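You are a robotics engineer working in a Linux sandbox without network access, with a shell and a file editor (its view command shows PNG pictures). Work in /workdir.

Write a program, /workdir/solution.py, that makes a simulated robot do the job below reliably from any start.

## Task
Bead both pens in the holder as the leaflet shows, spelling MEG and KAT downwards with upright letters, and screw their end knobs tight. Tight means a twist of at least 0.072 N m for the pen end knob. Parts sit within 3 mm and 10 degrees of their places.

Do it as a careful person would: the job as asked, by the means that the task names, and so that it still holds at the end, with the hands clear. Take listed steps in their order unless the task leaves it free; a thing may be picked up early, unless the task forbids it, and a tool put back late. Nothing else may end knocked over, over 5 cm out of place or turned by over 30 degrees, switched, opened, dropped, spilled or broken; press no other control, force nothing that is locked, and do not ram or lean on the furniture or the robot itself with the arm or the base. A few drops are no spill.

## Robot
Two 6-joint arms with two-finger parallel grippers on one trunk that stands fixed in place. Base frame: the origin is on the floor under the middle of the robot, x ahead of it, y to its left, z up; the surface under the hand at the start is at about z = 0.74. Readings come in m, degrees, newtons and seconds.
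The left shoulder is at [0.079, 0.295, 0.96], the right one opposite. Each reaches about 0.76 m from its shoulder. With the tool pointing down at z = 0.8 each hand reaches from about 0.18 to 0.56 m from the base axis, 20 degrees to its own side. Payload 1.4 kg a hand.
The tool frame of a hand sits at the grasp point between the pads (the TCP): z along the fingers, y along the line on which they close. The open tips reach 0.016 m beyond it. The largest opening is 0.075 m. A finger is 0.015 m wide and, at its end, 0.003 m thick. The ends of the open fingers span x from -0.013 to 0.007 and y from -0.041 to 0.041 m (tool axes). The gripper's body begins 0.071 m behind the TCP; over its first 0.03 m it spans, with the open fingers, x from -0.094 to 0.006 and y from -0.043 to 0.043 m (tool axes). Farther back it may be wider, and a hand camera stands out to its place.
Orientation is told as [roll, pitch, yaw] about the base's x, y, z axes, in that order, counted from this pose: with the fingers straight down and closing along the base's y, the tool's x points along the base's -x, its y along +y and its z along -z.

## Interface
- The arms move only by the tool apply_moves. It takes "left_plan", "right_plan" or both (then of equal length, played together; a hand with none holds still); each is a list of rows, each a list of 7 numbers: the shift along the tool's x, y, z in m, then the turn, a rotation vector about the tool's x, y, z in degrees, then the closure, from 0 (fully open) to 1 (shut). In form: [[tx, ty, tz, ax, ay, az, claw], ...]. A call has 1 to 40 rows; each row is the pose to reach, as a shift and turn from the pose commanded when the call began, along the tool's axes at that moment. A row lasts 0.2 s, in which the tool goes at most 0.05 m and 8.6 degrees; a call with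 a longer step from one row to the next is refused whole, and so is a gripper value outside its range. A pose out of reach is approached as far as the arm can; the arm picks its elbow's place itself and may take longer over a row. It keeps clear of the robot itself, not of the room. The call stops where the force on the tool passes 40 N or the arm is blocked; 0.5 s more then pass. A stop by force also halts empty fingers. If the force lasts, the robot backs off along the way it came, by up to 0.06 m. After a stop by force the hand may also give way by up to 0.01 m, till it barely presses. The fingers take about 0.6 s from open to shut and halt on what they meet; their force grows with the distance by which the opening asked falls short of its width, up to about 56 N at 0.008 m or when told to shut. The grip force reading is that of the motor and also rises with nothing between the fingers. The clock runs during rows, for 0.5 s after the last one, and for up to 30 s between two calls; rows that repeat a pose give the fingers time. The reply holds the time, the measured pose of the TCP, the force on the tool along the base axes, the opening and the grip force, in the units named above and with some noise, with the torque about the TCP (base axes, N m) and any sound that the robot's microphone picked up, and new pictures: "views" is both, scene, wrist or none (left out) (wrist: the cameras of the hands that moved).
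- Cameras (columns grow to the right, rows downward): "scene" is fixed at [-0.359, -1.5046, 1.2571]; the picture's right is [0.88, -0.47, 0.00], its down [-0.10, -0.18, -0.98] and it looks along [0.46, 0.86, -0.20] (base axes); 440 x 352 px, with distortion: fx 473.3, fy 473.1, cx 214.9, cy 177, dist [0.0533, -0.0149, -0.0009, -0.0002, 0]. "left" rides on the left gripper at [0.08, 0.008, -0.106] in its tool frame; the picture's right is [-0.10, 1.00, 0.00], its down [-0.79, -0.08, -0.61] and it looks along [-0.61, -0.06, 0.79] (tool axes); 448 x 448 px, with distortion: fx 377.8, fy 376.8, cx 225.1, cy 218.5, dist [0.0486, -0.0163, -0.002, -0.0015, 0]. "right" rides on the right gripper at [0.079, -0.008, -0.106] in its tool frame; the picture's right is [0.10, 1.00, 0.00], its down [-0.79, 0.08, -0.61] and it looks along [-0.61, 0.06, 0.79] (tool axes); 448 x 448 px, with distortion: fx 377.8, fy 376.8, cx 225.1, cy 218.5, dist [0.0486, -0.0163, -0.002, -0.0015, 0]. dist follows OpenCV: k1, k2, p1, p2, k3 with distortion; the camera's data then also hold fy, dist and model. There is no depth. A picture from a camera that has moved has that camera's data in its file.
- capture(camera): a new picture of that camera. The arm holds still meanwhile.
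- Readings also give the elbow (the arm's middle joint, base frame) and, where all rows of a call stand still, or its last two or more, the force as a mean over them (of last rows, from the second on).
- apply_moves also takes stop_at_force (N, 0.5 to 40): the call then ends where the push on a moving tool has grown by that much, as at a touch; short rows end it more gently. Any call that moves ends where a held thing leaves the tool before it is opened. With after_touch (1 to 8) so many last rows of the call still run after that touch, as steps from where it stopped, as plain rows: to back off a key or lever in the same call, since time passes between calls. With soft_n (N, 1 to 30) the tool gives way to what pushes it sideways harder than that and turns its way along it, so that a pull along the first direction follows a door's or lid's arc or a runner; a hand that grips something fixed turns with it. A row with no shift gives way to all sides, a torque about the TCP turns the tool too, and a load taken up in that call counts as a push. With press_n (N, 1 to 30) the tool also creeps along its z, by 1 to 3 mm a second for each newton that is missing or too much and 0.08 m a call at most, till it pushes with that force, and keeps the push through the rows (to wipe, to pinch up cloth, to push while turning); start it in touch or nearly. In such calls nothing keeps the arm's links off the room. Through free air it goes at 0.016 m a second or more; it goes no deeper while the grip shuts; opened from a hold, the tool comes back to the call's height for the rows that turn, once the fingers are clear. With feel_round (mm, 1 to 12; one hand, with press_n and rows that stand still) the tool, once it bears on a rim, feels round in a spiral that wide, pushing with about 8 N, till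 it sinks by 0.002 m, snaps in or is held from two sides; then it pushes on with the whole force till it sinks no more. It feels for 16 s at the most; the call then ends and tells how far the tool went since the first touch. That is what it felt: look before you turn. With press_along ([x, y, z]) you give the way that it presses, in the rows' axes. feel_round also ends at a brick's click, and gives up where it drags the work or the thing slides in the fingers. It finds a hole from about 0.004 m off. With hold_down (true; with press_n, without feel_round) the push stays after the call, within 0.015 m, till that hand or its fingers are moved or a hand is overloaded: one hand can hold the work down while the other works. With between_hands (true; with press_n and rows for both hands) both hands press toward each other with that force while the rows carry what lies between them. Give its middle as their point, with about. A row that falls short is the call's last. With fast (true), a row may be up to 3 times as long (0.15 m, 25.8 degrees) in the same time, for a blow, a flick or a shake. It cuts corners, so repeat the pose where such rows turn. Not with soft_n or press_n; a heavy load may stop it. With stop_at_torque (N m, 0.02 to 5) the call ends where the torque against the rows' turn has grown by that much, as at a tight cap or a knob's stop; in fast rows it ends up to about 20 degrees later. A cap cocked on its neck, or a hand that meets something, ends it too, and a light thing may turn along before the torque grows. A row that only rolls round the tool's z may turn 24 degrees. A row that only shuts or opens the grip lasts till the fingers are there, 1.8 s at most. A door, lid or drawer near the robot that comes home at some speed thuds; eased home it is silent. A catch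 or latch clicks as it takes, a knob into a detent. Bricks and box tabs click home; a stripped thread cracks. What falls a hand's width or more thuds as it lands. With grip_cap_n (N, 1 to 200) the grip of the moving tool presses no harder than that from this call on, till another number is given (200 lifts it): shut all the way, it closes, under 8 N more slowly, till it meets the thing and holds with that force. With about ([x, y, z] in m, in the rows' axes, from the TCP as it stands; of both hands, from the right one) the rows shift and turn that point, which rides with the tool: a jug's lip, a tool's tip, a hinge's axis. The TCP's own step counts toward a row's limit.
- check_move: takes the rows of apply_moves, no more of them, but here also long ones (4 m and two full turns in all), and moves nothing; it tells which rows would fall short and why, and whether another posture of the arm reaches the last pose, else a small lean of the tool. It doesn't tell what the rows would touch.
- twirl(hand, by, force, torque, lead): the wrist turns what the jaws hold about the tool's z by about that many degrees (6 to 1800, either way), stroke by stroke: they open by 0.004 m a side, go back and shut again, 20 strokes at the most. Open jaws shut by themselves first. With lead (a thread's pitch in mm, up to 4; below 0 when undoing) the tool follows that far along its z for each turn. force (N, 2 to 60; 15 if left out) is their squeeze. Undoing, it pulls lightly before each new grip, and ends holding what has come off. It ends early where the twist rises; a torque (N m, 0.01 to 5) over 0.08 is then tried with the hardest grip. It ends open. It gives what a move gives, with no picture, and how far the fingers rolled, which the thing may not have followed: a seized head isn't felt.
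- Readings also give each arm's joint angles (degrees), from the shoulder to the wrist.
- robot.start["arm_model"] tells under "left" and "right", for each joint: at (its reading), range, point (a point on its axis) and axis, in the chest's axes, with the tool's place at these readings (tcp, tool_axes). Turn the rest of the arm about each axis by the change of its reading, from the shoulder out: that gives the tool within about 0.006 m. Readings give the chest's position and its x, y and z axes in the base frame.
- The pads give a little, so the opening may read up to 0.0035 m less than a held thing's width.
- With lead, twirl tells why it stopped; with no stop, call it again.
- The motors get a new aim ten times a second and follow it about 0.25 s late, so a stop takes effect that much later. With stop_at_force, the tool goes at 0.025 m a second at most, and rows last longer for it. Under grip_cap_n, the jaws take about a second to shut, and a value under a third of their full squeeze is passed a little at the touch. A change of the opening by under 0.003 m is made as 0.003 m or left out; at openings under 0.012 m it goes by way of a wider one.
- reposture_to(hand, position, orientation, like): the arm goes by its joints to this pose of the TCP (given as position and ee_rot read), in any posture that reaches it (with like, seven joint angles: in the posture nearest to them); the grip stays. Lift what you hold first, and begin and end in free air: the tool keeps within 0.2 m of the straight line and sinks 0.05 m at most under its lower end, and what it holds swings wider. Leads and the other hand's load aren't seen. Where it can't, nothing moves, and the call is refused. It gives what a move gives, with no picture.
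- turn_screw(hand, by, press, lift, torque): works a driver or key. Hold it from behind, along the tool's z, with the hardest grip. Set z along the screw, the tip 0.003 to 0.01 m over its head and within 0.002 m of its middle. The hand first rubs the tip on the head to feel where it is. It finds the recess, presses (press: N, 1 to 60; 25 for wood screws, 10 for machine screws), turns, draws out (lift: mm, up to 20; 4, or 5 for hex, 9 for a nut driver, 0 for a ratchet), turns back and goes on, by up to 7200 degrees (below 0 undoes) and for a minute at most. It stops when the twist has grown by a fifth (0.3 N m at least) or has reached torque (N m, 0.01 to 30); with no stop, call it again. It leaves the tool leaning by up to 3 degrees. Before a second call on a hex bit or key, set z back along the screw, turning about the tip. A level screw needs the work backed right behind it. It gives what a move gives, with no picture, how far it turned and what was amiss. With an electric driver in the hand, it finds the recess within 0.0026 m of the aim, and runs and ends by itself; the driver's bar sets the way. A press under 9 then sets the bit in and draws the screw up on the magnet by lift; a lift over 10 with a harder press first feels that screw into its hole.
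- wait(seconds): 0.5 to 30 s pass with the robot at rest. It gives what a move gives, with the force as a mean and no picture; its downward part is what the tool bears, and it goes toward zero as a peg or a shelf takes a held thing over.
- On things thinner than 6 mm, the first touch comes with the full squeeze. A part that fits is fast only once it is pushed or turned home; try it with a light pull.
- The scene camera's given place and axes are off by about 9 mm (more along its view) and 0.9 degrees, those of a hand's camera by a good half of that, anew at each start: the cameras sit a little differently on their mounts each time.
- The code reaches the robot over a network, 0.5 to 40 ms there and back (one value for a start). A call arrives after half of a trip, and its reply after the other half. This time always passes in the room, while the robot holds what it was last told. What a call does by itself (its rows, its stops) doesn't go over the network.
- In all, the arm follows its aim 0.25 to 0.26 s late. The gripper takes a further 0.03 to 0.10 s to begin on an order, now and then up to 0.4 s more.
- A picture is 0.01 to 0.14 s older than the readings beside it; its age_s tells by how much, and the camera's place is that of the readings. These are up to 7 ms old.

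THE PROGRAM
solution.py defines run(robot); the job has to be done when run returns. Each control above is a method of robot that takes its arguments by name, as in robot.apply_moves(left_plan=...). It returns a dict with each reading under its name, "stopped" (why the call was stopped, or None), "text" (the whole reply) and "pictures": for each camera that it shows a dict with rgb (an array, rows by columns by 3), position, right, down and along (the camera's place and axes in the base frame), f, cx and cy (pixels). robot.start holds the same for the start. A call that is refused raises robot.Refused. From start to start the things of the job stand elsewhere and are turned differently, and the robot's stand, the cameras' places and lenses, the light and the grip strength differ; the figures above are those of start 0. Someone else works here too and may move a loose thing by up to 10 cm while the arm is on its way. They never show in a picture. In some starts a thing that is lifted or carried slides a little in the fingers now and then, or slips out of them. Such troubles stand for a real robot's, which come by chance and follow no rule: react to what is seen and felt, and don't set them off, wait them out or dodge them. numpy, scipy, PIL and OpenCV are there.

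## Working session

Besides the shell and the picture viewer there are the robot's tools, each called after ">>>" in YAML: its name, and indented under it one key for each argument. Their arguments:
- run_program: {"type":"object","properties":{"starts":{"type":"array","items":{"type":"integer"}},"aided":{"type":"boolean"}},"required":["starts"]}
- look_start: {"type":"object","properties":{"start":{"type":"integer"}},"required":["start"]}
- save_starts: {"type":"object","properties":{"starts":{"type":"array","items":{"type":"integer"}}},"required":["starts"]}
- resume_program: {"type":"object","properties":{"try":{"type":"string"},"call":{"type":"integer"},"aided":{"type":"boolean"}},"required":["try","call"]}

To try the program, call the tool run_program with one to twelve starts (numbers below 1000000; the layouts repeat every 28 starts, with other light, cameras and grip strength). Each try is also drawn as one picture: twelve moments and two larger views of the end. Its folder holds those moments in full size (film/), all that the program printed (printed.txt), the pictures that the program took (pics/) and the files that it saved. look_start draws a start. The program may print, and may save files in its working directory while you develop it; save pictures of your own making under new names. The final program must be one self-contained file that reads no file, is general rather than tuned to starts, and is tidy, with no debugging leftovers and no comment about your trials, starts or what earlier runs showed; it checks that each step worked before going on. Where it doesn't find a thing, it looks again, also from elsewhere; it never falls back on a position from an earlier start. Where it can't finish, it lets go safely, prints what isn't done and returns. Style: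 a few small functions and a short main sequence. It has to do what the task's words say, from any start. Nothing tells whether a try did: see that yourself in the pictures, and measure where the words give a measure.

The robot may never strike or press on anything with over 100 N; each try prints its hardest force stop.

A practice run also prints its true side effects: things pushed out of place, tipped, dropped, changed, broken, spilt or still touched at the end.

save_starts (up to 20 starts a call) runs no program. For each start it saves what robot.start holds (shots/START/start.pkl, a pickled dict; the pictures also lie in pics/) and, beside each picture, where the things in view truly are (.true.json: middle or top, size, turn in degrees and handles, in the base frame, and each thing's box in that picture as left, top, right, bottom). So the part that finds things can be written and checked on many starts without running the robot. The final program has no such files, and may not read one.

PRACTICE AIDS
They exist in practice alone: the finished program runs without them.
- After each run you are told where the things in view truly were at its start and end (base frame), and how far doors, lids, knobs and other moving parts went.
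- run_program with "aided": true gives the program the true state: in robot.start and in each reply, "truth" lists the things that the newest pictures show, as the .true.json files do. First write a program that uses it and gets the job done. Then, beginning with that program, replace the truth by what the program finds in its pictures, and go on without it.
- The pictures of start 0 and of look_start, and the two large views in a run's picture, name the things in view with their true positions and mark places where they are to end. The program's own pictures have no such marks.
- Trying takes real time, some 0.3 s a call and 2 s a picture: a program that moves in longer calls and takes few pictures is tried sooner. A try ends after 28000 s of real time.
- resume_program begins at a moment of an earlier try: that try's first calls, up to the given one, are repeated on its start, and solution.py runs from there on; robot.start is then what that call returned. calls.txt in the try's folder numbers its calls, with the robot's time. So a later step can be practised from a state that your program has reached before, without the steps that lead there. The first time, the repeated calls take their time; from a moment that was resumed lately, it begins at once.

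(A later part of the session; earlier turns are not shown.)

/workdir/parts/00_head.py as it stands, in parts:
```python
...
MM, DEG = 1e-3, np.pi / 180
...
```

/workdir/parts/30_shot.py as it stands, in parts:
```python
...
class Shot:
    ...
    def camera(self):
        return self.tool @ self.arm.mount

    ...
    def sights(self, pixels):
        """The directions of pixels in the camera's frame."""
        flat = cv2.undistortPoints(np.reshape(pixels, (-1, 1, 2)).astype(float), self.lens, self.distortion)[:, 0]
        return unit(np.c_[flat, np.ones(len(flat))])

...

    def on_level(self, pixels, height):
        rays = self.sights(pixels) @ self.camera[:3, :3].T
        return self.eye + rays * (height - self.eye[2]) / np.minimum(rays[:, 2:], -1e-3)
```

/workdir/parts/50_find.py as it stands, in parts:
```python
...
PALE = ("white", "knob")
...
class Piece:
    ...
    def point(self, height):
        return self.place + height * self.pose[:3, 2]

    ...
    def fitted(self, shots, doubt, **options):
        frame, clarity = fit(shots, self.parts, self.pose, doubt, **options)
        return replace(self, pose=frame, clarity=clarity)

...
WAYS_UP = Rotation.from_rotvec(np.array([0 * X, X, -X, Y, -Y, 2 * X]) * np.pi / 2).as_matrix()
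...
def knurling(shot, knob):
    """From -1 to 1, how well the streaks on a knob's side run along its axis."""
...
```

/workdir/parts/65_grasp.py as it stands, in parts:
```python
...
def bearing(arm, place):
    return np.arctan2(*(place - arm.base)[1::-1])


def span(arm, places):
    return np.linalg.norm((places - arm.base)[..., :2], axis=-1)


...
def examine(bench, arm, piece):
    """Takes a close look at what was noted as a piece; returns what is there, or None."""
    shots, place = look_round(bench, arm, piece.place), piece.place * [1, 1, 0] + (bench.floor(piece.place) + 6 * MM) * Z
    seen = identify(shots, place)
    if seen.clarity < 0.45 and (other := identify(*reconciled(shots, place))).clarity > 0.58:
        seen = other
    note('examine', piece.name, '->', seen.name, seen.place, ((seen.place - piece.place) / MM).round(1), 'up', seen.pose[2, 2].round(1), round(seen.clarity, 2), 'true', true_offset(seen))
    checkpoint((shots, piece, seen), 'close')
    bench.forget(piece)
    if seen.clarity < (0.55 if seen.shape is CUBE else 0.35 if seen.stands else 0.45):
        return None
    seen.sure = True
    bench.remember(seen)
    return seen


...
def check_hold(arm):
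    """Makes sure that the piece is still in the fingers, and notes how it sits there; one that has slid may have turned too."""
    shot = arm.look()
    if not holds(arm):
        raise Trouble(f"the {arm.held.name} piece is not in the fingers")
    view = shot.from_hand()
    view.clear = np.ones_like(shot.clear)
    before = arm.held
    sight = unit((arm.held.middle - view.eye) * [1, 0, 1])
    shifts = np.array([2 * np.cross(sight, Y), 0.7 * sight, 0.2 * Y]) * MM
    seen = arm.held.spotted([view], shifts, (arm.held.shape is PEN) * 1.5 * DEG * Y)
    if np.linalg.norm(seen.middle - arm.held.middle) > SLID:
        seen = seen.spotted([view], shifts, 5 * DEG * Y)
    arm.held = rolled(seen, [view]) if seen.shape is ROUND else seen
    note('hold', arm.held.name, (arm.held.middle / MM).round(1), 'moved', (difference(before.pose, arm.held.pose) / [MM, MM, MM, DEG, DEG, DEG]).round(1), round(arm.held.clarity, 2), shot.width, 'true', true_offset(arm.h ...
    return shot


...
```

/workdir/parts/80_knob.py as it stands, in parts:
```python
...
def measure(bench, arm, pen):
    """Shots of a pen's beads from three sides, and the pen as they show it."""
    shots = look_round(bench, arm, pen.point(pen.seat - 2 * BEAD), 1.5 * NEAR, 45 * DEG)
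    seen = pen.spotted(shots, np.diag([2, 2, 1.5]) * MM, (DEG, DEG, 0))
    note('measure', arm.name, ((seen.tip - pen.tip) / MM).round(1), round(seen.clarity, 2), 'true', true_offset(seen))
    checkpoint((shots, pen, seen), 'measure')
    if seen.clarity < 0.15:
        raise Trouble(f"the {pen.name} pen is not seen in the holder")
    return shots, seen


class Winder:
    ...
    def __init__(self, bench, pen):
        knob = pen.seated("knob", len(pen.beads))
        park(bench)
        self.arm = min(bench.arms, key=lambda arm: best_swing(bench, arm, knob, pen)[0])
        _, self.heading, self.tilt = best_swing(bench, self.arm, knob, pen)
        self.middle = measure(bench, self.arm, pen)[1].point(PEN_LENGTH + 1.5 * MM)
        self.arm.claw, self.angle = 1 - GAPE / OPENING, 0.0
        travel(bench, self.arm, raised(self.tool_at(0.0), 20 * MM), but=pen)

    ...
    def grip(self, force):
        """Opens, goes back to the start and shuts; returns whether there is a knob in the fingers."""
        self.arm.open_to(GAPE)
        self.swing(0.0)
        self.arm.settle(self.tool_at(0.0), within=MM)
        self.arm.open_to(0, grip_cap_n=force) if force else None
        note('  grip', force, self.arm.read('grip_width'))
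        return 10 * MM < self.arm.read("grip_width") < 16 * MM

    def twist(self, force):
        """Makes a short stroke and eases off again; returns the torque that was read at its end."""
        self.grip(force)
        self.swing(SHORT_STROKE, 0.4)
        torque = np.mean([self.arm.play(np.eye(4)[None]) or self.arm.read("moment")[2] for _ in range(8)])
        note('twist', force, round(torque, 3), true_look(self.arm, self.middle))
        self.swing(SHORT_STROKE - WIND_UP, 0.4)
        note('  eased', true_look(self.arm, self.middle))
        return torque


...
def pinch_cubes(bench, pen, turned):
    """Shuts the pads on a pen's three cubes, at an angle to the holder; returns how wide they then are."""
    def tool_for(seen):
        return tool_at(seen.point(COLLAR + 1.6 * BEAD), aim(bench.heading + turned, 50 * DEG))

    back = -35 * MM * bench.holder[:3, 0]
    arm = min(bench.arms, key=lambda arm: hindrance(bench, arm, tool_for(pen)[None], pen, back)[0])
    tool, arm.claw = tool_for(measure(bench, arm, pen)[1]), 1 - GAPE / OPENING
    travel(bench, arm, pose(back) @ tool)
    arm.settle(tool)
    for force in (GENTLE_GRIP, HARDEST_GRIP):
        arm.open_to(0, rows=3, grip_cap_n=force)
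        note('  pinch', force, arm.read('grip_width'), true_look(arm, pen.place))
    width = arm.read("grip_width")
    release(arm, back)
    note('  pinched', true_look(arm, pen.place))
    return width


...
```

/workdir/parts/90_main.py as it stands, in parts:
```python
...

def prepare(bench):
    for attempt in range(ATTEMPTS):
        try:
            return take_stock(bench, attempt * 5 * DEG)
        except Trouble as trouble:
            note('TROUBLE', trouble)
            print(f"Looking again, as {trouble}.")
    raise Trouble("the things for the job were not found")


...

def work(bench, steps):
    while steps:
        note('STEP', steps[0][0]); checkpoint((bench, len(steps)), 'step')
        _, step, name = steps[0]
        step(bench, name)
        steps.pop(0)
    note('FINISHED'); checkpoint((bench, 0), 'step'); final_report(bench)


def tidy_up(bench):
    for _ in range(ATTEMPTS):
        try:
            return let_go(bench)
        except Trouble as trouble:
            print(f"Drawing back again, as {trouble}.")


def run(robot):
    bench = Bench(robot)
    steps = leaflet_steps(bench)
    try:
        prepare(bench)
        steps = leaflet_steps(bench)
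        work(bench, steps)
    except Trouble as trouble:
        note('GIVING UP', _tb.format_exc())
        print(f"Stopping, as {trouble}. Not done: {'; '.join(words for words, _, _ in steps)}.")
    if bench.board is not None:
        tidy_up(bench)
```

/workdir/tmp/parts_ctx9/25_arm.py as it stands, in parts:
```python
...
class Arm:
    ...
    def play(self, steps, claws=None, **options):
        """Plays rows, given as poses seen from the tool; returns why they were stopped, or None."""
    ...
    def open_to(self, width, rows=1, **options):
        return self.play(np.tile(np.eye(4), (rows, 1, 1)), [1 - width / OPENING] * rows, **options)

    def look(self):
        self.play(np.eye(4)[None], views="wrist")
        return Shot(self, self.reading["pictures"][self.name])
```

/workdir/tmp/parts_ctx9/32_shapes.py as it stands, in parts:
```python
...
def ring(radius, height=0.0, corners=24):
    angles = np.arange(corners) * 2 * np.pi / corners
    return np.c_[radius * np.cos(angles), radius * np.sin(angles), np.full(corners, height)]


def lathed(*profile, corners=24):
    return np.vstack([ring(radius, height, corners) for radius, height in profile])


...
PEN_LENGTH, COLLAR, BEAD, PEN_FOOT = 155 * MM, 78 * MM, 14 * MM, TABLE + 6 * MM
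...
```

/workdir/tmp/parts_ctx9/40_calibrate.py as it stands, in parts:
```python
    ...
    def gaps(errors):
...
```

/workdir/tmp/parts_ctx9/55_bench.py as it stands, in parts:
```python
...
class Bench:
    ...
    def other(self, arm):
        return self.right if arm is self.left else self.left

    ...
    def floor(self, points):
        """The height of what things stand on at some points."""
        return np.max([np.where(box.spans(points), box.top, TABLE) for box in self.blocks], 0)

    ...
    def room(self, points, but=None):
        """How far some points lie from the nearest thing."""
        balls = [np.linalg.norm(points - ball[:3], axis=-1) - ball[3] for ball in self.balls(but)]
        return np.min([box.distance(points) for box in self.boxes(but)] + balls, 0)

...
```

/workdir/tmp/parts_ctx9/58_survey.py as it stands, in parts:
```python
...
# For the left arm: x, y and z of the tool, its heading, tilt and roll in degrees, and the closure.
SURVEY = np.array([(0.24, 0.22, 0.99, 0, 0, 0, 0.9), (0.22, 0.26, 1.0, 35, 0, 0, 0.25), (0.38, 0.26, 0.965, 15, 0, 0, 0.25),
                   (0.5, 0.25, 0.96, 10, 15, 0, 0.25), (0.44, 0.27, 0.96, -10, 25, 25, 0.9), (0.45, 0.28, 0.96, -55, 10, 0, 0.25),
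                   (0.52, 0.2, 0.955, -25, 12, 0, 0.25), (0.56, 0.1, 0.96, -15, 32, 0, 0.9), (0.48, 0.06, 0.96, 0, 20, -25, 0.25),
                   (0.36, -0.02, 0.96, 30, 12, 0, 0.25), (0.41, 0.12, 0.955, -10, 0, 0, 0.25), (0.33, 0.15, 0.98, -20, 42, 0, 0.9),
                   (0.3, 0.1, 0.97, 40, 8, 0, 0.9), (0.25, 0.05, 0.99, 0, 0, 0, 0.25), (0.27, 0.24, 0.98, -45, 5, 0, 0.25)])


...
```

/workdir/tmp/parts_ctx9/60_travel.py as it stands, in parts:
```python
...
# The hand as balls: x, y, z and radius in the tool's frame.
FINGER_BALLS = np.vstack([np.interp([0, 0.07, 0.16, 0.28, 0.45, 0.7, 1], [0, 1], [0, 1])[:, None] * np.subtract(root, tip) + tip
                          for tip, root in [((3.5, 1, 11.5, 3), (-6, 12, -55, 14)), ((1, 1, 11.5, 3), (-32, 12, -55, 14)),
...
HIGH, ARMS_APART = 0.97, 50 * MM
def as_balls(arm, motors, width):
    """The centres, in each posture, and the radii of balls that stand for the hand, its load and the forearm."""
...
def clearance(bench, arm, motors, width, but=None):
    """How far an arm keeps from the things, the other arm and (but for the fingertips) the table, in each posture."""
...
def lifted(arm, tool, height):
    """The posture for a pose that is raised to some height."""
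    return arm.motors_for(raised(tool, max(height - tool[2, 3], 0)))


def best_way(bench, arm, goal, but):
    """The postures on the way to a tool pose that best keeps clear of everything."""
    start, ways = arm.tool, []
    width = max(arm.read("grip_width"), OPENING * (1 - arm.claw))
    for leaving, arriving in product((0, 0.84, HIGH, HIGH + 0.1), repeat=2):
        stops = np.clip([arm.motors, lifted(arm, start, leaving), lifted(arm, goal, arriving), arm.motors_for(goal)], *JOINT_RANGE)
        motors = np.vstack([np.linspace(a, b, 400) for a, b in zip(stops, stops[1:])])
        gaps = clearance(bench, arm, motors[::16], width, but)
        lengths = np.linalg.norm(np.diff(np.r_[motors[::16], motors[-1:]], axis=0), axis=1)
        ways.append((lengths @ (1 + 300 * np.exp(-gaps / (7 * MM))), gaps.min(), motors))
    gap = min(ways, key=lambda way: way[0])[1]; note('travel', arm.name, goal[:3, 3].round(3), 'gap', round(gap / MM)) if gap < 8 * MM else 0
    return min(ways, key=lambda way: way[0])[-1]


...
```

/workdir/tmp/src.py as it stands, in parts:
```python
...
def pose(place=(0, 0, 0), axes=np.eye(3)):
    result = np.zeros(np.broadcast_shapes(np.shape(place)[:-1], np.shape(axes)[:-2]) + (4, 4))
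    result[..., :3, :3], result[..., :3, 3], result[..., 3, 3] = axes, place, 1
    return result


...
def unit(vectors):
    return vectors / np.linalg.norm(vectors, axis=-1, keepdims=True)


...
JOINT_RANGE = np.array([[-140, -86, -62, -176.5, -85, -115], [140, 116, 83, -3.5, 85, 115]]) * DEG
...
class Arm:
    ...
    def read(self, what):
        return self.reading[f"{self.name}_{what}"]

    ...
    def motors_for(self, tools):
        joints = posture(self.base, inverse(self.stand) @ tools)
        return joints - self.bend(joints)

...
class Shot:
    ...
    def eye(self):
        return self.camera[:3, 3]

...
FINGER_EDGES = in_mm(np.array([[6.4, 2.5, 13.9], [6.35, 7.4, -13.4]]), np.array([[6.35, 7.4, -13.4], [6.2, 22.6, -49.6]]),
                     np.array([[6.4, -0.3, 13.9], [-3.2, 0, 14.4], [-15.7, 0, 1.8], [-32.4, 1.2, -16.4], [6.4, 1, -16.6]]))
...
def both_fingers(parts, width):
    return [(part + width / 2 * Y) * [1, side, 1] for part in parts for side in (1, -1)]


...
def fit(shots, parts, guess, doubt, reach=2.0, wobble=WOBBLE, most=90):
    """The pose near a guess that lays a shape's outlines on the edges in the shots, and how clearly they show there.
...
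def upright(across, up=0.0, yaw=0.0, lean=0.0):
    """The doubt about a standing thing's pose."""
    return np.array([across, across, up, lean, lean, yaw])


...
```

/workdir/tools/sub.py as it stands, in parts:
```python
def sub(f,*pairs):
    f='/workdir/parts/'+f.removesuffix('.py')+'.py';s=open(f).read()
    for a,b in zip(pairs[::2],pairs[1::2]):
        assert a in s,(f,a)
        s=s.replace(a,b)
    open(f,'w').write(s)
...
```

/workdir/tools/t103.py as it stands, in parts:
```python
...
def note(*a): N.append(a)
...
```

```bash
cd /workdir && cat > tmp/q8.py <<'EOF'
import glob,re
L=[]
for f in sorted(sum([glob.glob(f'/workdir/runs/{p}_*/notes.txt') for p in ('026','027','028','029','030','032','033')],[])):
    ls=open(f).read().split('\n')
    for a,b in zip(ls,ls[1:]):
        m=re.search(r'hole (\w+) (-?[\d.]+) (-?[\d.]+) (\d+)',a);n=re.search(r"\] (hold|examine) .*'tilt', (\d+), (\d+)",b)
        if m and n and (int(m[4])>20 or int(n[2])>25): L.append((round(float(m[3])-float(m[2]),2),n[1],m[1],'est',m[4],'true tilt',n[2],'est tilt',n[3],f.split('/')[3]))
for l in sorted(L): print(*l)
EOF
python tmp/q8.py | head -50; cat parts/10_geom.py parts/20_kin.py parts/40_calibrate.py
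```

```text
-0.1 hold white est 15 true tilt 169 est tilt 2 029_start122
-0.09 hold white est 15 true tilt 167 est tilt 1 029_start122
-0.07 hold white est 15 true tilt 167 est tilt 1 029_start122
0.0 hold white est 50 true tilt 1 est tilt 49 029_start122
0.01 examine white est 85 true tilt 0 est tilt 0 032_start123
0.01 hold white est 85 true tilt 0 est tilt 85 033_start123
0.02 examine white est 85 true tilt 0 est tilt 0 032_start123
0.02 examine white est 85 true tilt 0 est tilt 0 032_start123
0.02 examine white est 90 true tilt 0 est tilt 0 032_start123
0.02 examine white est 90 true tilt 0 est tilt 0 032_start123
0.03 examine white est 85 true tilt 0 est tilt 0 029_start116
0.03 examine white est 85 true tilt 0 est tilt 0 032_start123
0.03 examine white est 85 true tilt 0 est tilt 0 032_start37
0.03 examine white est 85 true tilt 0 est tilt 90 032_start108
0.03 examine white est 90 true tilt 0 est tilt 0 029_start87
0.04 examine white est 85 true tilt 0 est tilt 0 029_start85
0.04 examine white est 85 true tilt 0 est tilt 0 032_start110
0.05 examine white est 85 true tilt 0 est tilt 0 029_start116
0.05 examine white est 85 true tilt 0 est tilt 0 032_start123
0.05 examine white est 90 true tilt 0 est tilt 0 032_start123
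0.05 examine white est 90 true tilt 0 est tilt 0 032_start123
0.05 hold white est 65 true tilt 90 est tilt 71 029_start112
0.06 examine white est 85 true tilt 0 est tilt 0 032_start107
0.06 examine white est 85 true tilt 0 est tilt 0 032_start123
0.06 examine white est 85 true tilt 0 est tilt 90 032_start108
0.06 examine white est 85 true tilt 0 est tilt 90 032_start123
0.06 examine white est 90 true tilt 0 est tilt 0 029_start87
0.06 examine white est 90 true tilt 0 est tilt 0 032_start123
0.06 hold white est 75 true tilt 0 est tilt 73 029_start112
0.08 examine white est 85 true tilt 0 est tilt 0 032_start107
0.08 examine white est 85 true tilt 0 est tilt 90 032_start108
0.08 examine white est 90 true tilt 0 est tilt 0 029_start116
0.08 examine white est 90 true tilt 0 est tilt 0 032_start123
0.09 examine white est 85 true tilt 0 est tilt 0 029_start103
0.09 examine white est 85 true tilt 0 est tilt 0 029_start112
0.09 examine white est 85 true tilt 0 est tilt 0 029_start122
0.09 examine white est 85 true tilt 0 est tilt 0 029_start85
0.09 examine white est 85 true tilt 0 est tilt 0 032_start46
0.1 examine white est 85 true tilt 0 est tilt 0 032_start46
0.1 examine white est 90 true tilt 0 est tilt 0 032_start107
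0.11 examine white est 85 true tilt 0 est tilt 0 029_start103
0.11 examine white est 85 true tilt 0 est tilt 0 032_start109
0.11 examine white est 90 true tilt 0 est tilt 0 032_start109
0.13 examine white est 85 true tilt 0 est tilt 0 029_start95
0.13 examine white est 85 true tilt 0 est tilt 0 032_start110
0.13 examine white est 90 true tilt 0 est tilt 0 032_start107
0.14 examine white est 85 true tilt 0 est tilt 0 032_start108
0.14 examine white est 85 true tilt 0 est tilt 0 032_start123
0.14 examine white est 90 true tilt 0 est tilt 0 032_start110
0.15 examine white est 85 true tilt 0 est tilt 0 029_start87
# ---------------------------------------------------------------- geometry

def turn(axis, angle):
    return Rotation.from_rotvec(np.asarray(angle)[..., None] * axis).as_matrix()


def pose(place=(0, 0, 0), axes=np.eye(3)):
    result = np.zeros(np.broadcast_shapes(np.shape(place)[:-1], np.shape(axes)[:-2]) + (4, 4))
    result[..., :3, :3], result[..., :3, 3], result[..., 3, 3] = axes, place, 1
    return result


def carry(frame, points):
    """Points given in a frame (or in each of many frames), in the frame's parent."""
    return points @ np.swapaxes(frame[..., :3, :3], -1, -2) + frame[..., None, :3, 3]


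def inverse(frame):
    return np.linalg.inv(frame)


def rotation_vector(axes):
    return Rotation.from_matrix(axes).as_rotvec()


def shifted(frame, changes):
    """A pose shifted along the base's axes and turned about its own origin."""
    return pose(frame[:3, 3] + changes[..., :3], Rotation.from_rotvec(changes[..., 3:]).as_matrix() @ frame[:3, :3])


def difference(start, end):
    """The change that takes one pose to another."""
    return np.r_[end[:3, 3] - start[:3, 3], rotation_vector(end[:3, :3] @ start[:3, :3].T)]


def between(start, end, count):
    return shifted(start, np.linspace(0, 1, count + 1)[1:, None] * difference(start, end))


def raised(frame, height):
    return pose(height * Z) @ frame


def yaw_of(frame):
    return np.arctan2(frame[1, 0], frame[0, 0])


def unit(vectors):
    return vectors / np.linalg.norm(vectors, axis=-1, keepdims=True)


def across(way):
    """Two directions square to a way and to each other."""
    return np.linalg.svd(way[None])[2][1:]


def all_ways(*choices):
    return [values.ravel() for values in np.meshgrid(*choices)]


def wrap(angle, period=2 * np.pi):
    return (angle + period / 2) % period - period / 2


DOWN = np.diag([-1.0, 1.0, -1.0])


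def aim(heading, tilt, roll=0.0):
    """Tool axes with the fingers tilted from straight down towards a heading."""
    return turn(Z, heading) @ turn(Y, -np.asarray(tilt)) @ turn(Z, roll) @ DOWN


@dataclass
class Box:
    pose: np.ndarray
    half: np.ndarray

    def distance(self, points):
        beyond = np.abs((points - self.pose[:3, 3]) @ self.pose[:3, :3]) - self.half
        return np.linalg.norm(np.maximum(beyond, 0), axis=-1) + np.minimum(beyond.max(-1), 0)

    @property
    def top(self):
        return self.pose[2, 3] + self.half[2]

    def spans(self, points):
        """Whether some points lie over or under the box."""
        return self.distance(points * [1, 1, 0] + self.pose[2, 3] * Z) < MM

    def hides(self, points, eye):
        start, rays = (eye - self.pose[:3, 3]) @ self.pose[:3, :3], (points - eye) @ self.pose[:3, :3] + 1e-12
        inner = np.sign(rays) * (self.half - 2 * MM)
        enters, leaves = ((-inner - start) / rays).max(-1), ((inner - start) / rays).min(-1)
        return (enters < np.minimum(leaves, 1)) & (leaves > 0)


def box_round(frame, parts):
    low, high = np.vstack(parts).min(0), np.vstack(parts).max(0)
    return Box(frame @ pose((low + high) / 2), (high - low) / 2)


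# ---------------------------------------------------------------- the arms

SHOULDER, UPPER_ARM, FOREARM, WRIST = 0.02 * X, 0.264 * Z, 0.245 * X + 0.06 * Z, -0.074 * Z
HAND = np.array([-0.044, 0, -0.1663])
JOINT_AXES = (Z, Y, Y, Y, X, Z)
JOINT_RANGE = np.array([[-140, -86, -62, -176.5, -85, -115], [140, 116, 83, -3.5, 85, 115]]) * DEG


def links(base, joints):
    """The frames of the six joints and of the tool, for one posture or many."""
    offsets = (base, SHOULDER, UPPER_ARM, FOREARM, WRIST, 0 * Z)
    frames = [np.eye(4)]
    for offset, axis, angle in zip(offsets, JOINT_AXES, np.moveaxis(joints, -1, 0)):
        frames.append(frames[-1] @ pose(offset, turn(axis, angle)))
    return frames[1:] + [frames[-1] @ pose(HAND, DOWN)]


def posture(base, tool):
    """The joint angles, elbow up, for one tool pose or many; the elbow is just past its range where a pose is too far."""
    axes = tool[..., :3, :3] @ DOWN
    wrist = tool[..., :3, 3] - axes @ HAND - base
    swing = np.arctan2(wrist[..., 1], wrist[..., 0])
    pitch, side, roll = Rotation.from_matrix(turn(Z, -swing) @ axes).as_euler("YXZ").T
    out = np.hypot(wrist[..., 0], wrist[..., 1]) - SHOULDER[0] - WRIST[2] * np.sin(pitch)
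    up = wrist[..., 2] - WRIST[2] * np.cos(pitch)
    upper, fore = UPPER_ARM[2], np.linalg.norm(FOREARM)
    cosine = (out ** 2 + up ** 2 - upper ** 2 - fore ** 2) / (2 * upper * fore)
    bend = np.arccos(np.clip(cosine, -1, np.cos(8 * DEG)))
    shoulder = np.arctan2(out, up) - np.arctan2(fore * np.sin(bend), upper + fore * np.cos(bend))
    elbow = bend - np.arctan2(FOREARM[0], FOREARM[2])
    return np.stack([swing, shoulder, elbow, pitch - shoulder - elbow, side, roll], -1)


# ---------------------------------------------------------------- calibration

# An arm's errors: joint offsets, sag, shift and turn of its stand, shift and turn of its camera about the fingers.
ARM_USUAL = np.r_[[0] * 6, [0, 0.019, 0.002, 0.014, 0.015, 0], [0, 0, -3 * MM], [0, -0.8 * DEG, 0], [0] * 6]
ARM_DOUBT = np.r_[np.array([0.4, 1, 1, 3, 2, 2.5]) * DEG, [0.005] * 6, np.array([15, 4, 5]) * MM,
                  np.array([0.2, 0.4, 0.01]) * DEG, np.array([0.4, 0.4, 0.8]) * MM, [0.2 * DEG] * 3]
PLAY = 0.07 * DEG
PIXEL = 1 / 380


def softened(errors):
    """Errors, counted in their spreads, with the large ones tamed."""
    return np.sign(errors) * np.sqrt(2 * np.log1p(errors ** 2 / 2))


def best_matches(looks, others):
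    """For each feature, the one among the others that clearly looks most like it, or -1."""
    nearest = cv2.BFMatcher().knnMatch(looks, others, k=2)
    return np.array([a.trainIdx if a.distance < 0.8 * b.distance else -1 for a, b in nearest])


def shared_sights(shots):
    """Features seen in two shots: the shots' numbers, the two sights, and whether the pair agrees on it."""
    sift = cv2.SIFT_create(contrastThreshold=0.02, edgeThreshold=6, enable_precise_upscale=True)
    features = []
    for shot in shots:
        grey = cv2.cvtColor(shot.rgb, cv2.COLOR_RGB2GRAY)
        points, looks = sift.compute(grey, [p for p in sift.detect(grey, shot.clear) if 1.9 < p.size < 9])
        if len(points) > 20:
            features.append((shots.index(shot), shot.sights(cv2.KeyPoint_convert(points)), np.sqrt(looks)))
    found = []
    for (i, sights_i, looks_i), (j, sights_j, looks_j) in combinations(features, 2):
        there, back = best_matches(looks_i, looks_j), best_matches(looks_j, looks_i)
        mutual = (there >= 0) & (back[there] == np.arange(len(there)))
        a, b = np.hsplit(np.unique(np.c_[sights_i[mutual], sights_j[there[mutual]]], axis=0), 2)
        plausible = np.abs(ray_gaps(shots[i].camera, a, shots[j].camera, b)) < 0.1
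        a, b = a[plausible], b[plausible]
        agreed = np.zeros(len(a), bool)
        if len(a) >= 15:
            _, inliers = cv2.findEssentialMat(a[:, :2] / a[:, 2:], b[:, :2] / b[:, 2:], np.eye(3), threshold=0.8 * PIXEL)
            if inliers is not None and inliers.sum() >= 12:
                agreed = inliers[:, 0] > 0
        found.append((np.full(len(a), i), a, np.full(len(a), j), b, agreed))
    if sum(pair[-1].any() for pair in found) < len(shots) / 2:
        raise Trouble("the pictures have too little in common to calibrate the arms")
    return [np.concatenate(column) for column in zip(*found)]


def ray_gaps(cameras_a, sights_a, cameras_b, sights_b):
    """The angles by which pairs of rays miss each other."""
    a = (cameras_a[..., :3, :3] @ sights_a[..., None])[..., 0]
    b = (cameras_b[..., :3, :3] @ sights_b[..., None])[..., 0]
    line = unit(cameras_b[..., :3, 3] - cameras_a[..., :3, 3])
    across_a, across_b = np.cross(line, a), np.cross(line, b)
    return (across_a * b).sum(-1) / np.sqrt((across_a ** 2 + across_b ** 2).sum(-1))


def find_mount(shots):
    """How a hand's camera truly sits, from the outline of the fingers, both nearly shut and open, in its shots."""
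    views = []
    for group in ([s for s in shots if s.width < 30 * MM], [s for s in shots if s.width > 30 * MM]):
        view = group[0].from_hand()
        view.slopes, view.clear = np.median([shot.slopes for shot in group[:12]], axis=0), np.ones_like(view.clear)
        view.width = np.mean([shot.width for shot in group])
        views.append(view)
    seen, _ = fit(views, lambda view: both_fingers(FINGER_EDGES[:2], view.width), np.eye(4),
                  [4 * MM] * 3 + [0.3 * DEG] * 3, reach=16, wobble=0)
    seen, clarity = fit(views, lambda view: both_fingers(FINGER_EDGES, view.width), seen,
                         [1 * MM] * 3 + [0.1 * DEG] * 3, reach=2, wobble=0)
    note('finger strength', round(clarity, 2))
    return inverse(seen) @ view.camera


def calibrate(arms, shots):
    """Finds the errors of the arms and their cameras with which all shots show one and the same room."""
    for arm in arms:
        own = [shot for shot in shots if shot.arm is arm]
        colours = np.vstack([shot.rgb[::4, ::4][shot.clear[::4, ::4] > 0] for shot in own]) + 1.0
        arm.balance = 1 / np.median(colours / colours.mean(1, keepdims=True), axis=0)
        arm.mount = find_mount(own)
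    mounts = [arm.mount for arm in arms]
    i, a, j, b, used = shared_sights(shots)
    motors, told = np.array([shot.motors for shot in shots]), np.array([shot.told for shot in shots])
    owners = [np.array([shot.arm is arm for shot in shots]) for arm in arms]
    split = len(arms) * len(ARM_DOUBT)

    def gaps(errors):
        plays, cameras = errors[split:].reshape(-1, 6) * PLAY, told.copy()
        for arm, own, mount, values in zip(arms, owners, mounts, errors[:split].reshape(len(arms), -1)):
            arm.offsets, arm.sag, stand, slip = (ARM_USUAL + values * ARM_DOUBT).reshape(4, 6)
            arm.stand = shifted(pose(arm.base), stand) @ pose(-arm.base)
            arm.mount = shifted(np.eye(4), slip) @ mount
            cameras[own] = arm.correction(motors[own], plays[own]) @ told[own] @ arm.mount
        return ray_gaps(cameras[i], a, cameras[j], b) / PIXEL

    errors = np.zeros(split + len(shots) * 6)
    for spread in (4.0, 1.0, 0.3):
        errors = least_squares(lambda e: np.r_[softened(gaps(e)[used] / spread), e], errors, max_nfev=6).x
        used = np.abs(gaps(errors)) < 3 * spread
    for shot, play in zip(shots, errors[split:].reshape(-1, 6) * PLAY):
        shot.place(play)
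    note('calibration', used.sum(), len(used), np.median(np.abs(gaps(errors)[used])).round(3), 'play', errors[split:].std().round(2))
    for arm in arms: note(arm.name, arm.offsets / DEG, arm.sag, arm.mount[:3, 3] / MM)
```

```bash
cd /workdir && cat > tools/ed.py <<'EOF'
from sub import *
sub('40_calibrate.py','''    seen, clarity = fit(views, lambda view: both_fingers(FINGER_EDGES, view.width), seen,
                         [1 * MM] * 3 + [0.1 * DEG] * 3, reach=2, wobble=0)
    note('finger strength', round(clarity, 2))
''','''    seen, _ = fit(views, lambda view: both_fingers(FINGER_EDGES, view.width), seen, [MM] * 3 + [0.1 * DEG] * 3, wobble=0)
''')
sub('80_knob.py','''    """Shots of a pen's beads from three sides, and the pen as they show it."""''','''    """A beaded pen, as an arm sees it from three sides."""''')
sub('80_knob.py','''    return shots, seen
''','''    return seen
''')
sub('80_knob.py','measure(bench, self.arm, pen)[1].point','measure(bench, self.arm, pen).point')
sub('80_knob.py','tool_for(measure(bench, arm, pen)[1])','tool_for(measure(bench, arm, pen))')
sub('80_knob.py','''        """Opens, goes back to the start and shuts; returns whether there is a knob in the fingers."""''','''        """Opens, goes back to the start and shuts with a force, if any; returns whether there is a knob in the fingers."""''')
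sub('80_knob.py','''        self.arm.open_to(0, grip_cap_n=force) if force else None
''','''        if force:
            self.arm.open_to(0, grip_cap_n=force)
''')
sub('80_knob.py','''[self.arm.play(np.eye(4)[None]) or self.arm.read("moment")[2] for _ in range(8)]''','''[self.arm.feel("moment")[2] for _ in range(8)]''')
sub('25_arm.py','''    def look(self):''','''    def feel(self, what):
        """A fresh reading, with the arm at rest."""
        self.play(np.eye(4)[None])
        return self.read(what)

    def look(self):''')
sub('60_travel.py','''np.interp([0, 0.07, 0.16, 0.28, 0.45, 0.7, 1], [0, 1], [0, 1])[:, None] * np.subtract(root, tip) + tip''','''np.outer([0, 0.07, 0.16, 0.28, 0.45, 0.7, 1], np.subtract(root, tip)) + tip''')
sub('60_travel.py','''    gap = min(ways, key=lambda way: way[0])[1]; note('travel', arm.name, goal[:3, 3].round(3), 'gap', round(gap / MM)) if gap < 8 * MM else 0
''','''    gap = clearance(bench, arm, min(ways, key=lambda way: way[0])[1][::16], width, but).min(); note('travel', arm.name, goal[:3, 3].round(3), 'gap', round(gap / MM)) if gap < 8 * MM else 0
''')
sub('60_travel.py','''np.exp(-gaps / (7 * MM))), gaps.min(), motors))''','''np.exp(-gaps / (7 * MM))), motors))''')
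sub('60_travel.py','''key=lambda way: way[0])[-1]''','''key=lambda way: way[0])[1]''')
sub('65_grasp.py','''    before = arm.held
''','''    before = arm.held; note
''')
sub('90_main.py','''    except Trouble as trouble:
        note('GIVING UP\'''','''    except Exception as trouble:
        note('GIVING UP\'''')
sub('90_main.py','''def work(bench, steps):
''','''def work(bench, steps):
    """Does the steps, and strikes each off the list once it is done."""
''')
sub('90_main.py','''def prepare(bench):
''','''def prepare(bench):
    """Takes stock of the bench, from other places each time that fails."""
''')
sub('90_main.py','''def tidy_up(bench):
''','''def tidy_up(bench):
    """Leaves both hands empty and clear of the work."""
''')
EOF
cd tools && python ed.py && cd .. && cat > tools/final.py <<'EOF'
"""the tidy single file, without the development lines"""
import glob,re,ast,sys,builtins
src=''.join(open(f).read() for f in sorted(glob.glob('/workdir/parts/*.py')))
out=[l for l in src.split('\n') if not re.search(r'(^|[\s;:])(note|checkpoint)(\(|$)',l)]
text='\n'.join(out).rstrip('\n')+'\n'
tree=ast.parse(text)
open(sys.argv[1] if len(sys.argv)>1 else '/workdir/tmp/final.py','w').write(text)
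loads={n.id for n in ast.walk(tree) if isinstance(n,ast.Name) and isinstance(n.ctx,ast.Load)}|{n.attr for n in ast.walk(tree) if isinstance(n,ast.Attribute) and isinstance(n.ctx,ast.Load)}
stores={n.id for n in ast.walk(tree) if isinstance(n,ast.Name) and isinstance(n.ctx,ast.Store)}|{n.name for n in ast.walk(tree) if isinstance(n,(ast.FunctionDef,ast.ClassDef))}|{a.asname or a.name for n in ast.walk(tree) if isinstance(n,(ast.Import,ast.ImportFrom)) for a in n.names}
args={n.arg for n in ast.walk(tree) if isinstance(n,ast.arg)}|{n.name for n in ast.walk(tree) if isinstance(n,ast.ExceptHandler)}
print('unused',stores-loads)
print('undefined',{n.id for n in ast.walk(tree) if isinstance(n,ast.Name)}-stores-args-set(dir(builtins)))
for f in ast.walk(tree):
    if isinstance(f,ast.FunctionDef):
        L={n.id for n in ast.walk(f) if isinstance(n,ast.Name) and isinstance(n.ctx,ast.Load)}
        S={n.id for n in ast.walk(f) if isinstance(n,ast.Name) and isinstance(n.ctx,ast.Store)}|{a.arg for a in f.args.args}
        if S-L-{'_','self'}: print(' unused in',f.name,S-L-{'_','self'})
print(text.count('\n'),'lines; longest',max(map(len,out)),'; over 130:',sum(len(l)>130 for l in out),'; functions',sum(isinstance(n,ast.FunctionDef) for n in ast.walk(tree)))
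print('removed',len(src.split('\n'))-len(out))
for l in src.split('\n'):
    if l not in out and not re.match(r'\s*(note|checkpoint)\(',l): print('  -',l.strip()[:90])
EOF
python tools/final.py
```

```text
unused {'on_level', 'run', '__init__', '_'}
undefined set()
 unused in parts {'shot'}
1824 lines; longest 152 ; over 130: 24 ; functions 203
removed 49
  - for arm in arms: note(arm.name, arm.offsets / DEG, arm.sag, arm.mount[:3, 3] / MM)
  - for p in [p for p in self.pieces if p.name != 'other']: note('piece', 'crowded' * int(p.cr
  - gap = clearance(bench, arm, min(ways, key=lambda way: way[0])[1][::16], width, but).min();
  - k = np.argmin(costs); note('  grasp', arm.name, piece.name, round(costs[k], 1), 'h/t/r/twi
  - before = arm.held; note
  - k = np.argmin(costs); note('set down', held.name, spot, round(costs[k], 1), 'h/t/r/slant',
```

```bash
cd /workdir && for f in parts/*.py; do awk -v f=$(basename $f) 'length($0)>130 && $0 !~ /note\(/ {print f":"NR": "$0}' $f; done
```

```text
32_shapes.py:23: KNOB = in_mm(lathed((6.2, -7.7), (7, -6.9), (7, 2.4), (6.4, 4.6), (5.2, 6.4), (3, 7.5), (0, 7.8)), ring(6.2, -7.7), ring(2.2, -7.7))
32_shapes.py:26: PEN = in_mm(lathed((0.5, 0), (6.35, 12), (6.35, 76), corners=6), ring(6.25, 78), lathed((2, 78), (2, 148)), lathed((2.1, 148), (2.1, 153.7), (1, 155)))
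50_find.py:204:            "green": (1, [stroke(3.2, 2.1, 1.7, 3.2, -0.8, 3.3, -2.8, 2.2, -3.5, -0.3, -2.9, -2.7, -0.9, -4, 1.5, -4, 3.5, -2.9, 3.5, -0.8, 1.1, -0.8)]),
50_find.py:240:     readings = [replace(cube, name=name, pose=frame) for name in sorted(gaps, key=gaps.get)[:2] for frame in cube.pose @ pose(axes=WAYS_UP)]
50_find.py:273:     patch = knob.place + np.c_[7 * MM * np.sin(angles), 7 * MM * np.cos(angles), heights] @ [sideways, np.cross(sideways, axis), axis]
50_find.py:283:         knob.clarity += 0.3 * np.mean([knurling(shot, knob) for shot in shots]) + 0.8 * np.mean(holes) - 0.15 * (knob.pose[2, 2] < -0.9)
55_bench.py:56:         return np.reshape([np.r_[piece.place, (18 if piece.crowded else 9.5) * MM] for piece in self.pieces if piece is not but], (-1, 4))
55_bench.py:95:                 pen = Pen(hue_at(own, hole + 20 * MM * Z, NAMES), guess).fitted(own, upright(1.5 * MM, MM, 0, 2 * DEG), reach=4, wobble=1)
58_survey.py:7:                    (0.36, -0.02, 0.96, 30, 12, 0, 0.25), (0.41, 0.12, 0.955, -10, 0, 0, 0.25), (0.33, 0.15, 0.98, -20, 42, 0, 0.9),
60_travel.py:8:                       + [(-44, 0, -125, 40), (-44, 0, -166, 40), (-95, 0, -170, 36), (86, 0, -114, 21), (55, 0, -122, 14), (25, 0, -126, 14)]) * MM
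60_travel.py:17:     load = [np.r_[arm.held.point(height), 8 * MM] for height in np.arange(0, np.vstack(arm.held.shape)[:, 2].max(), BEAD)] if arm.held else []
60_travel.py:28:     balls = np.r_[bench.balls(but), np.column_stack(as_balls(other, other.motors, other.read("grip_width"))) + [0, 0, 0, ARMS_APART]]
60_travel.py:29:     distances = [np.where(radii > 8 * MM, centres[..., 2] - bench.floor(centres), 1)] + [box.distance(centres) for box in bench.boxes(but)]
60_travel.py:45:         stops = np.clip([arm.motors, lifted(arm, start, leaving), lifted(arm, goal, arriving), arm.motors_for(goal)], *JOINT_RANGE)
65_grasp.py:47:     ways, tilts, scales = all_ways(bearing(arm, place) + np.arange(-100, 101, 10) * DEG, np.arange(-10, 66, 5) * DEG, [1, 1.3, 1.7, 2.3, 3.2])
65_grasp.py:137:     costs += hindrance(bench, arm, raised(tools, sunk), piece, approaches) + 4 * hidden(bench, arm, pose(approaches) @ tools, piece.middle)
65_grasp.py:233:     return spots[np.argmin(np.exp(-bench.room(spots) / (25 * MM)) + 3 * np.abs(span(arm, spots) - 0.32) + span(bench.other(arm), spots))]
65_grasp.py:247:     costs = 25 * wrap(slants, np.pi / 2) ** 2 + 7 * np.round(slants / (np.pi / 2)) + 2 * ups @ unit((spot - arm.base) * [1, 1, 0]) * (slants > 1)
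65_grasp.py:248:     costs += 10 * tools[:, 2, 1] ** 2 + 0.3 * headings ** 2 + 0.3 * rolls ** 2 + hindrance(bench, arm, tools, approach=25 * MM * Z)
68_fetch.py:23:     unclear = [piece for piece in away if not (piece.sure or piece.crowded) and (0.3 < piece.clarity < 0.72 or piece.name in PALE)]
75_thread.py:88:     bare = fit(shots, [lathed((2 * MM, pen.seat + MM), (2 * MM, min(pen.seat + BEAD, PEN_LENGTH)))], seen.pose, upright(0.3 * MM))[1]
80_knob.py:15:         costs = hindrance(bench, arm, tools, pen, 8 * MM * unit(knob.place - arm.base)) + 0.1 * (headings - bearing(arm, knob.place)) ** 2
80_knob.py:16:         choices += [(costs[k:k + count].mean() + abs(tilt - 40 * DEG), headings[k], tilt) for k in range(len(headings) - count + 1)]
80_knob.py:118:     persist(bench, lambda: pinch_cubes(bench, pen, next(askew)), lambda: abs(pinch_cubes(bench, pen, 0) - BEAD) < 2 * MM, check_first=True)
```

```bash
cd /workdir && cp tmp/final.py tmp/final_before.py && cat > tools/ed.py <<'EOF'
from sub import *
sub('30_shot.py','''
    def on_level(self, pixels, height):
        rays = self.sights(pixels) @ self.camera[:3, :3].T
        return self.eye + rays * (height - self.eye[2]) / np.minimum(rays[:, 2:], -1e-3)
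''','')
sub('32_shapes.py','(0, 7.8)), ring(6.2','(0, 7.8)),\n             ring(6.2')
sub('32_shapes.py','ring(6.25, 78), lathed((2, 78)','ring(6.25, 78),\n            lathed((2, 78)')
sub('50_find.py','-2.9, -2.7, -0.9, -4, 1.5','-2.9, -2.7,\n                                -0.9, -4, 1.5')
sub('50_find.py','''    readings = [replace(cube, name=name, pose=frame) for name in sorted(gaps, key=gaps.get)[:2] for frame in cube.pose @ pose(axes=WAYS_UP)]''','''    names, frames = sorted(gaps, key=gaps.get)[:2], cube.pose @ pose(axes=WAYS_UP)
    readings = [replace(cube, name=name, pose=frame) for name, frame in product(names, frames)]''')
sub('50_find.py','''    patch = knob.place + np.c_[7 * MM * np.sin(angles), 7 * MM * np.cos(angles), heights] @ [sideways, np.cross(sideways, axis), axis]''','''    around = np.c_[7 * MM * np.sin(angles), 7 * MM * np.cos(angles), heights]
    patch = knob.place + around @ [sideways, np.cross(sideways, axis), axis]''')
sub('50_find.py','''        knob.clarity += 0.3 * np.mean([knurling(shot, knob) for shot in shots]) + 0.8''','''        streaks = [knurling(shot, knob) for shot in shots]
        knob.clarity += 0.3 * np.mean(streaks) + 0.8''')
sub('55_bench.py','''        return np.reshape([np.r_[piece.place, (18 if piece.crowded else 9.5) * MM] for piece in self.pieces if piece is not but], (-1, 4))''','''        rows = [np.r_[piece.place, (18 if piece.crowded else 9.5) * MM] for piece in self.pieces if piece is not but]
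        return np.reshape(rows, (-1, 4))''')
sub('55_bench.py','''NAMES), guess).fitted(own,''','''NAMES), guess)
                pen = pen.fitted(own,''')
sub('58_survey.py','''SURVEY = np.array([(0.24, 0.22, 0.99, 0, 0, 0, 0.9), (0.22, 0.26, 1.0, 35, 0, 0, 0.25), (0.38, 0.26, 0.965, 15, 0, 0, 0.25),
                   (0.5, 0.25, 0.96, 10, 15, 0, 0.25), (0.44, 0.27, 0.96, -10, 25, 25, 0.9), (0.45, 0.28, 0.96, -55, 10, 0, 0.25),
                   (0.52, 0.2, 0.955, -25, 12, 0, 0.25), (0.56, 0.1, 0.96, -15, 32, 0, 0.9), (0.48, 0.06, 0.96, 0, 20, -25, 0.25),
                   (0.36, -0.02, 0.96, 30, 12, 0, 0.25), (0.41, 0.12, 0.955, -10, 0, 0, 0.25), (0.33, 0.15, 0.98, -20, 42, 0, 0.9),
                   (0.3, 0.1, 0.97, 40, 8, 0, 0.9), (0.25, 0.05, 0.99, 0, 0, 0, 0.25), (0.27, 0.24, 0.98, -45, 5, 0, 0.25)])''','''SURVEY = np.array([
    (0.24, 0.22, 0.99, 0, 0, 0, 0.9), (0.22, 0.26, 1.0, 35, 0, 0, 0.25), (0.38, 0.26, 0.965, 15, 0, 0, 0.25),
    (0.5, 0.25, 0.96, 10, 15, 0, 0.25), (0.44, 0.27, 0.96, -10, 25, 25, 0.9), (0.45, 0.28, 0.96, -55, 10, 0, 0.25),
    (0.52, 0.2, 0.955, -25, 12, 0, 0.25), (0.56, 0.1, 0.96, -15, 32, 0, 0.9), (0.48, 0.06, 0.96, 0, 20, -25, 0.25),
    (0.36, -0.02, 0.96, 30, 12, 0, 0.25), (0.41, 0.12, 0.955, -10, 0, 0, 0.25), (0.33, 0.15, 0.98, -20, 42, 0, 0.9),
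    (0.3, 0.1, 0.97, 40, 8, 0, 0.9), (0.25, 0.05, 0.99, 0, 0, 0, 0.25), (0.27, 0.24, 0.98, -45, 5, 0, 0.25)])''')
sub('60_travel.py','''(-95, 0, -170, 36), (86''','''(-95, 0, -170, 36)]
                      + [(86''')
sub('60_travel.py','''    load = [np.r_[arm.held.point(height), 8 * MM] for height in np.arange(0, np.vstack(arm.held.shape)[:, 2].max(), BEAD)] if arm.held else []
''','''    top = np.vstack(arm.held.shape)[:, 2].max() if arm.held else 0
    load = [np.r_[arm.held.point(height), 8 * MM] for height in np.arange(0, top, BEAD)]
''')
sub('60_travel.py','''    balls = np.r_[bench.balls(but), np.column_stack(as_balls(other, other.motors, other.read("grip_width"))) + [0, 0, 0, ARMS_APART]]
    distances = [np.where(radii > 8 * MM, centres[..., 2] - bench.floor(centres), 1)] + [box''','''    other_hand = np.column_stack(as_balls(other, other.motors, other.read("grip_width"))) + [0, 0, 0, ARMS_APART]
    balls = np.r_[bench.balls(but), other_hand]
    distances = [np.where(radii > 8 * MM, centres[..., 2] - bench.floor(centres), 1)]
    distances += [box''')
sub('60_travel.py','''        stops = np.clip([arm.motors, lifted(arm, start, leaving), lifted(arm, goal, arriving), arm.motors_for(goal)], *JOINT_RANGE)
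''','''        stops = [arm.motors, lifted(arm, start, leaving), lifted(arm, goal, arriving), arm.motors_for(goal)]
        stops = np.clip(stops, *JOINT_RANGE)
''')
sub('65_grasp.py','''np.arange(-10, 66, 5) * DEG, [1, 1.3''','''np.arange(-10, 66, 5) * DEG,
                                   [1, 1.3''')
sub('65_grasp.py','''piece, approaches) + 4 * hidden''','''piece, approaches)
    costs += 4 * hidden''')
sub('65_grasp.py','''    return spots[np.argmin(np.exp(-bench.room(spots) / (25 * MM)) + 3 * np.abs(span(arm, spots) - 0.32) + span(bench.other(arm), spots))]''','''    costs = np.exp(-bench.room(spots) / (25 * MM)) + 3 * np.abs(span(arm, spots) - 0.32) + span(bench.other(arm), spots)
    return spots[np.argmin(costs)]''')
sub('65_grasp.py','''(np.pi / 2)) + 2 * ups @ unit((spot - arm.base) * [1, 1, 0]) * (slants > 1)
    costs += 10 * tools[:, 2, 1] ** 2 + 0.3 * headings ** 2 + 0.3 * rolls ** 2 + hindrance''','''(np.pi / 2))
    costs += 2 * ups @ unit((spot - arm.base) * [1, 1, 0]) * (slants > 1)
    costs += 10 * tools[:, 2, 1] ** 2 + 0.3 * headings ** 2 + 0.3 * rolls ** 2
    costs += hindrance''')
sub('68_fetch.py','''    unclear = [piece for piece in away if not (piece.sure or piece.crowded) and (0.3 < piece.clarity < 0.72 or piece.name in PALE)]''','''    unclear = [piece for piece in away if not (piece.sure or piece.crowded)
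               and (0.3 < piece.clarity < 0.72 or piece.name in PALE)]''')
sub('75_thread.py','''    bare = fit(shots, [lathed((2 * MM, pen.seat + MM), (2 * MM, min(pen.seat + BEAD, PEN_LENGTH)))], seen.pose, upright(0.3 * MM))[1]''','''    rod = lathed((2 * MM, pen.seat + MM), (2 * MM, min(pen.seat + BEAD, PEN_LENGTH)))
    _, bare = fit(shots, [rod], seen.pose, upright(0.3 * MM))''')
sub('80_knob.py','''unit(knob.place - arm.base)) + 0.1 * (headings - bearing(arm, knob.place)) ** 2
        choices += [(costs[k:k + count].mean() + abs(tilt - 40 * DEG), headings[k], tilt) for k in range(len(headings) - count + 1)]''','''unit(knob.place - arm.base))
        costs += 0.1 * (headings - bearing(arm, knob.place)) ** 2 + abs(tilt - 40 * DEG)
        choices += [(costs[k:k + count].mean(), headings[k], tilt) for k in range(len(headings) - count + 1)]''')
sub('80_knob.py','''next(askew)), lambda: abs''','''next(askew)),
            lambda: abs''')
EOF
cd tools && python ed.py && cd .. && python tools/final.py | head -5 && diff tmp/final_before.py tmp/final.py | grep -c "^>" && tools/build.sh && rm -rf tmp/parts_ctx10 && cp -r parts tmp/parts_ctx10 && df -h /workdir | tail -1 && du -sh runs
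```

```text
unused {'_', '__init__', 'run'}
undefined set()
 unused in parts {'shot'}
1843 lines; longest 130 ; over 130: 0 ; functions 202
removed 49
51
/dev/vda        252G   16G   66G  20% /
14G	runs
```

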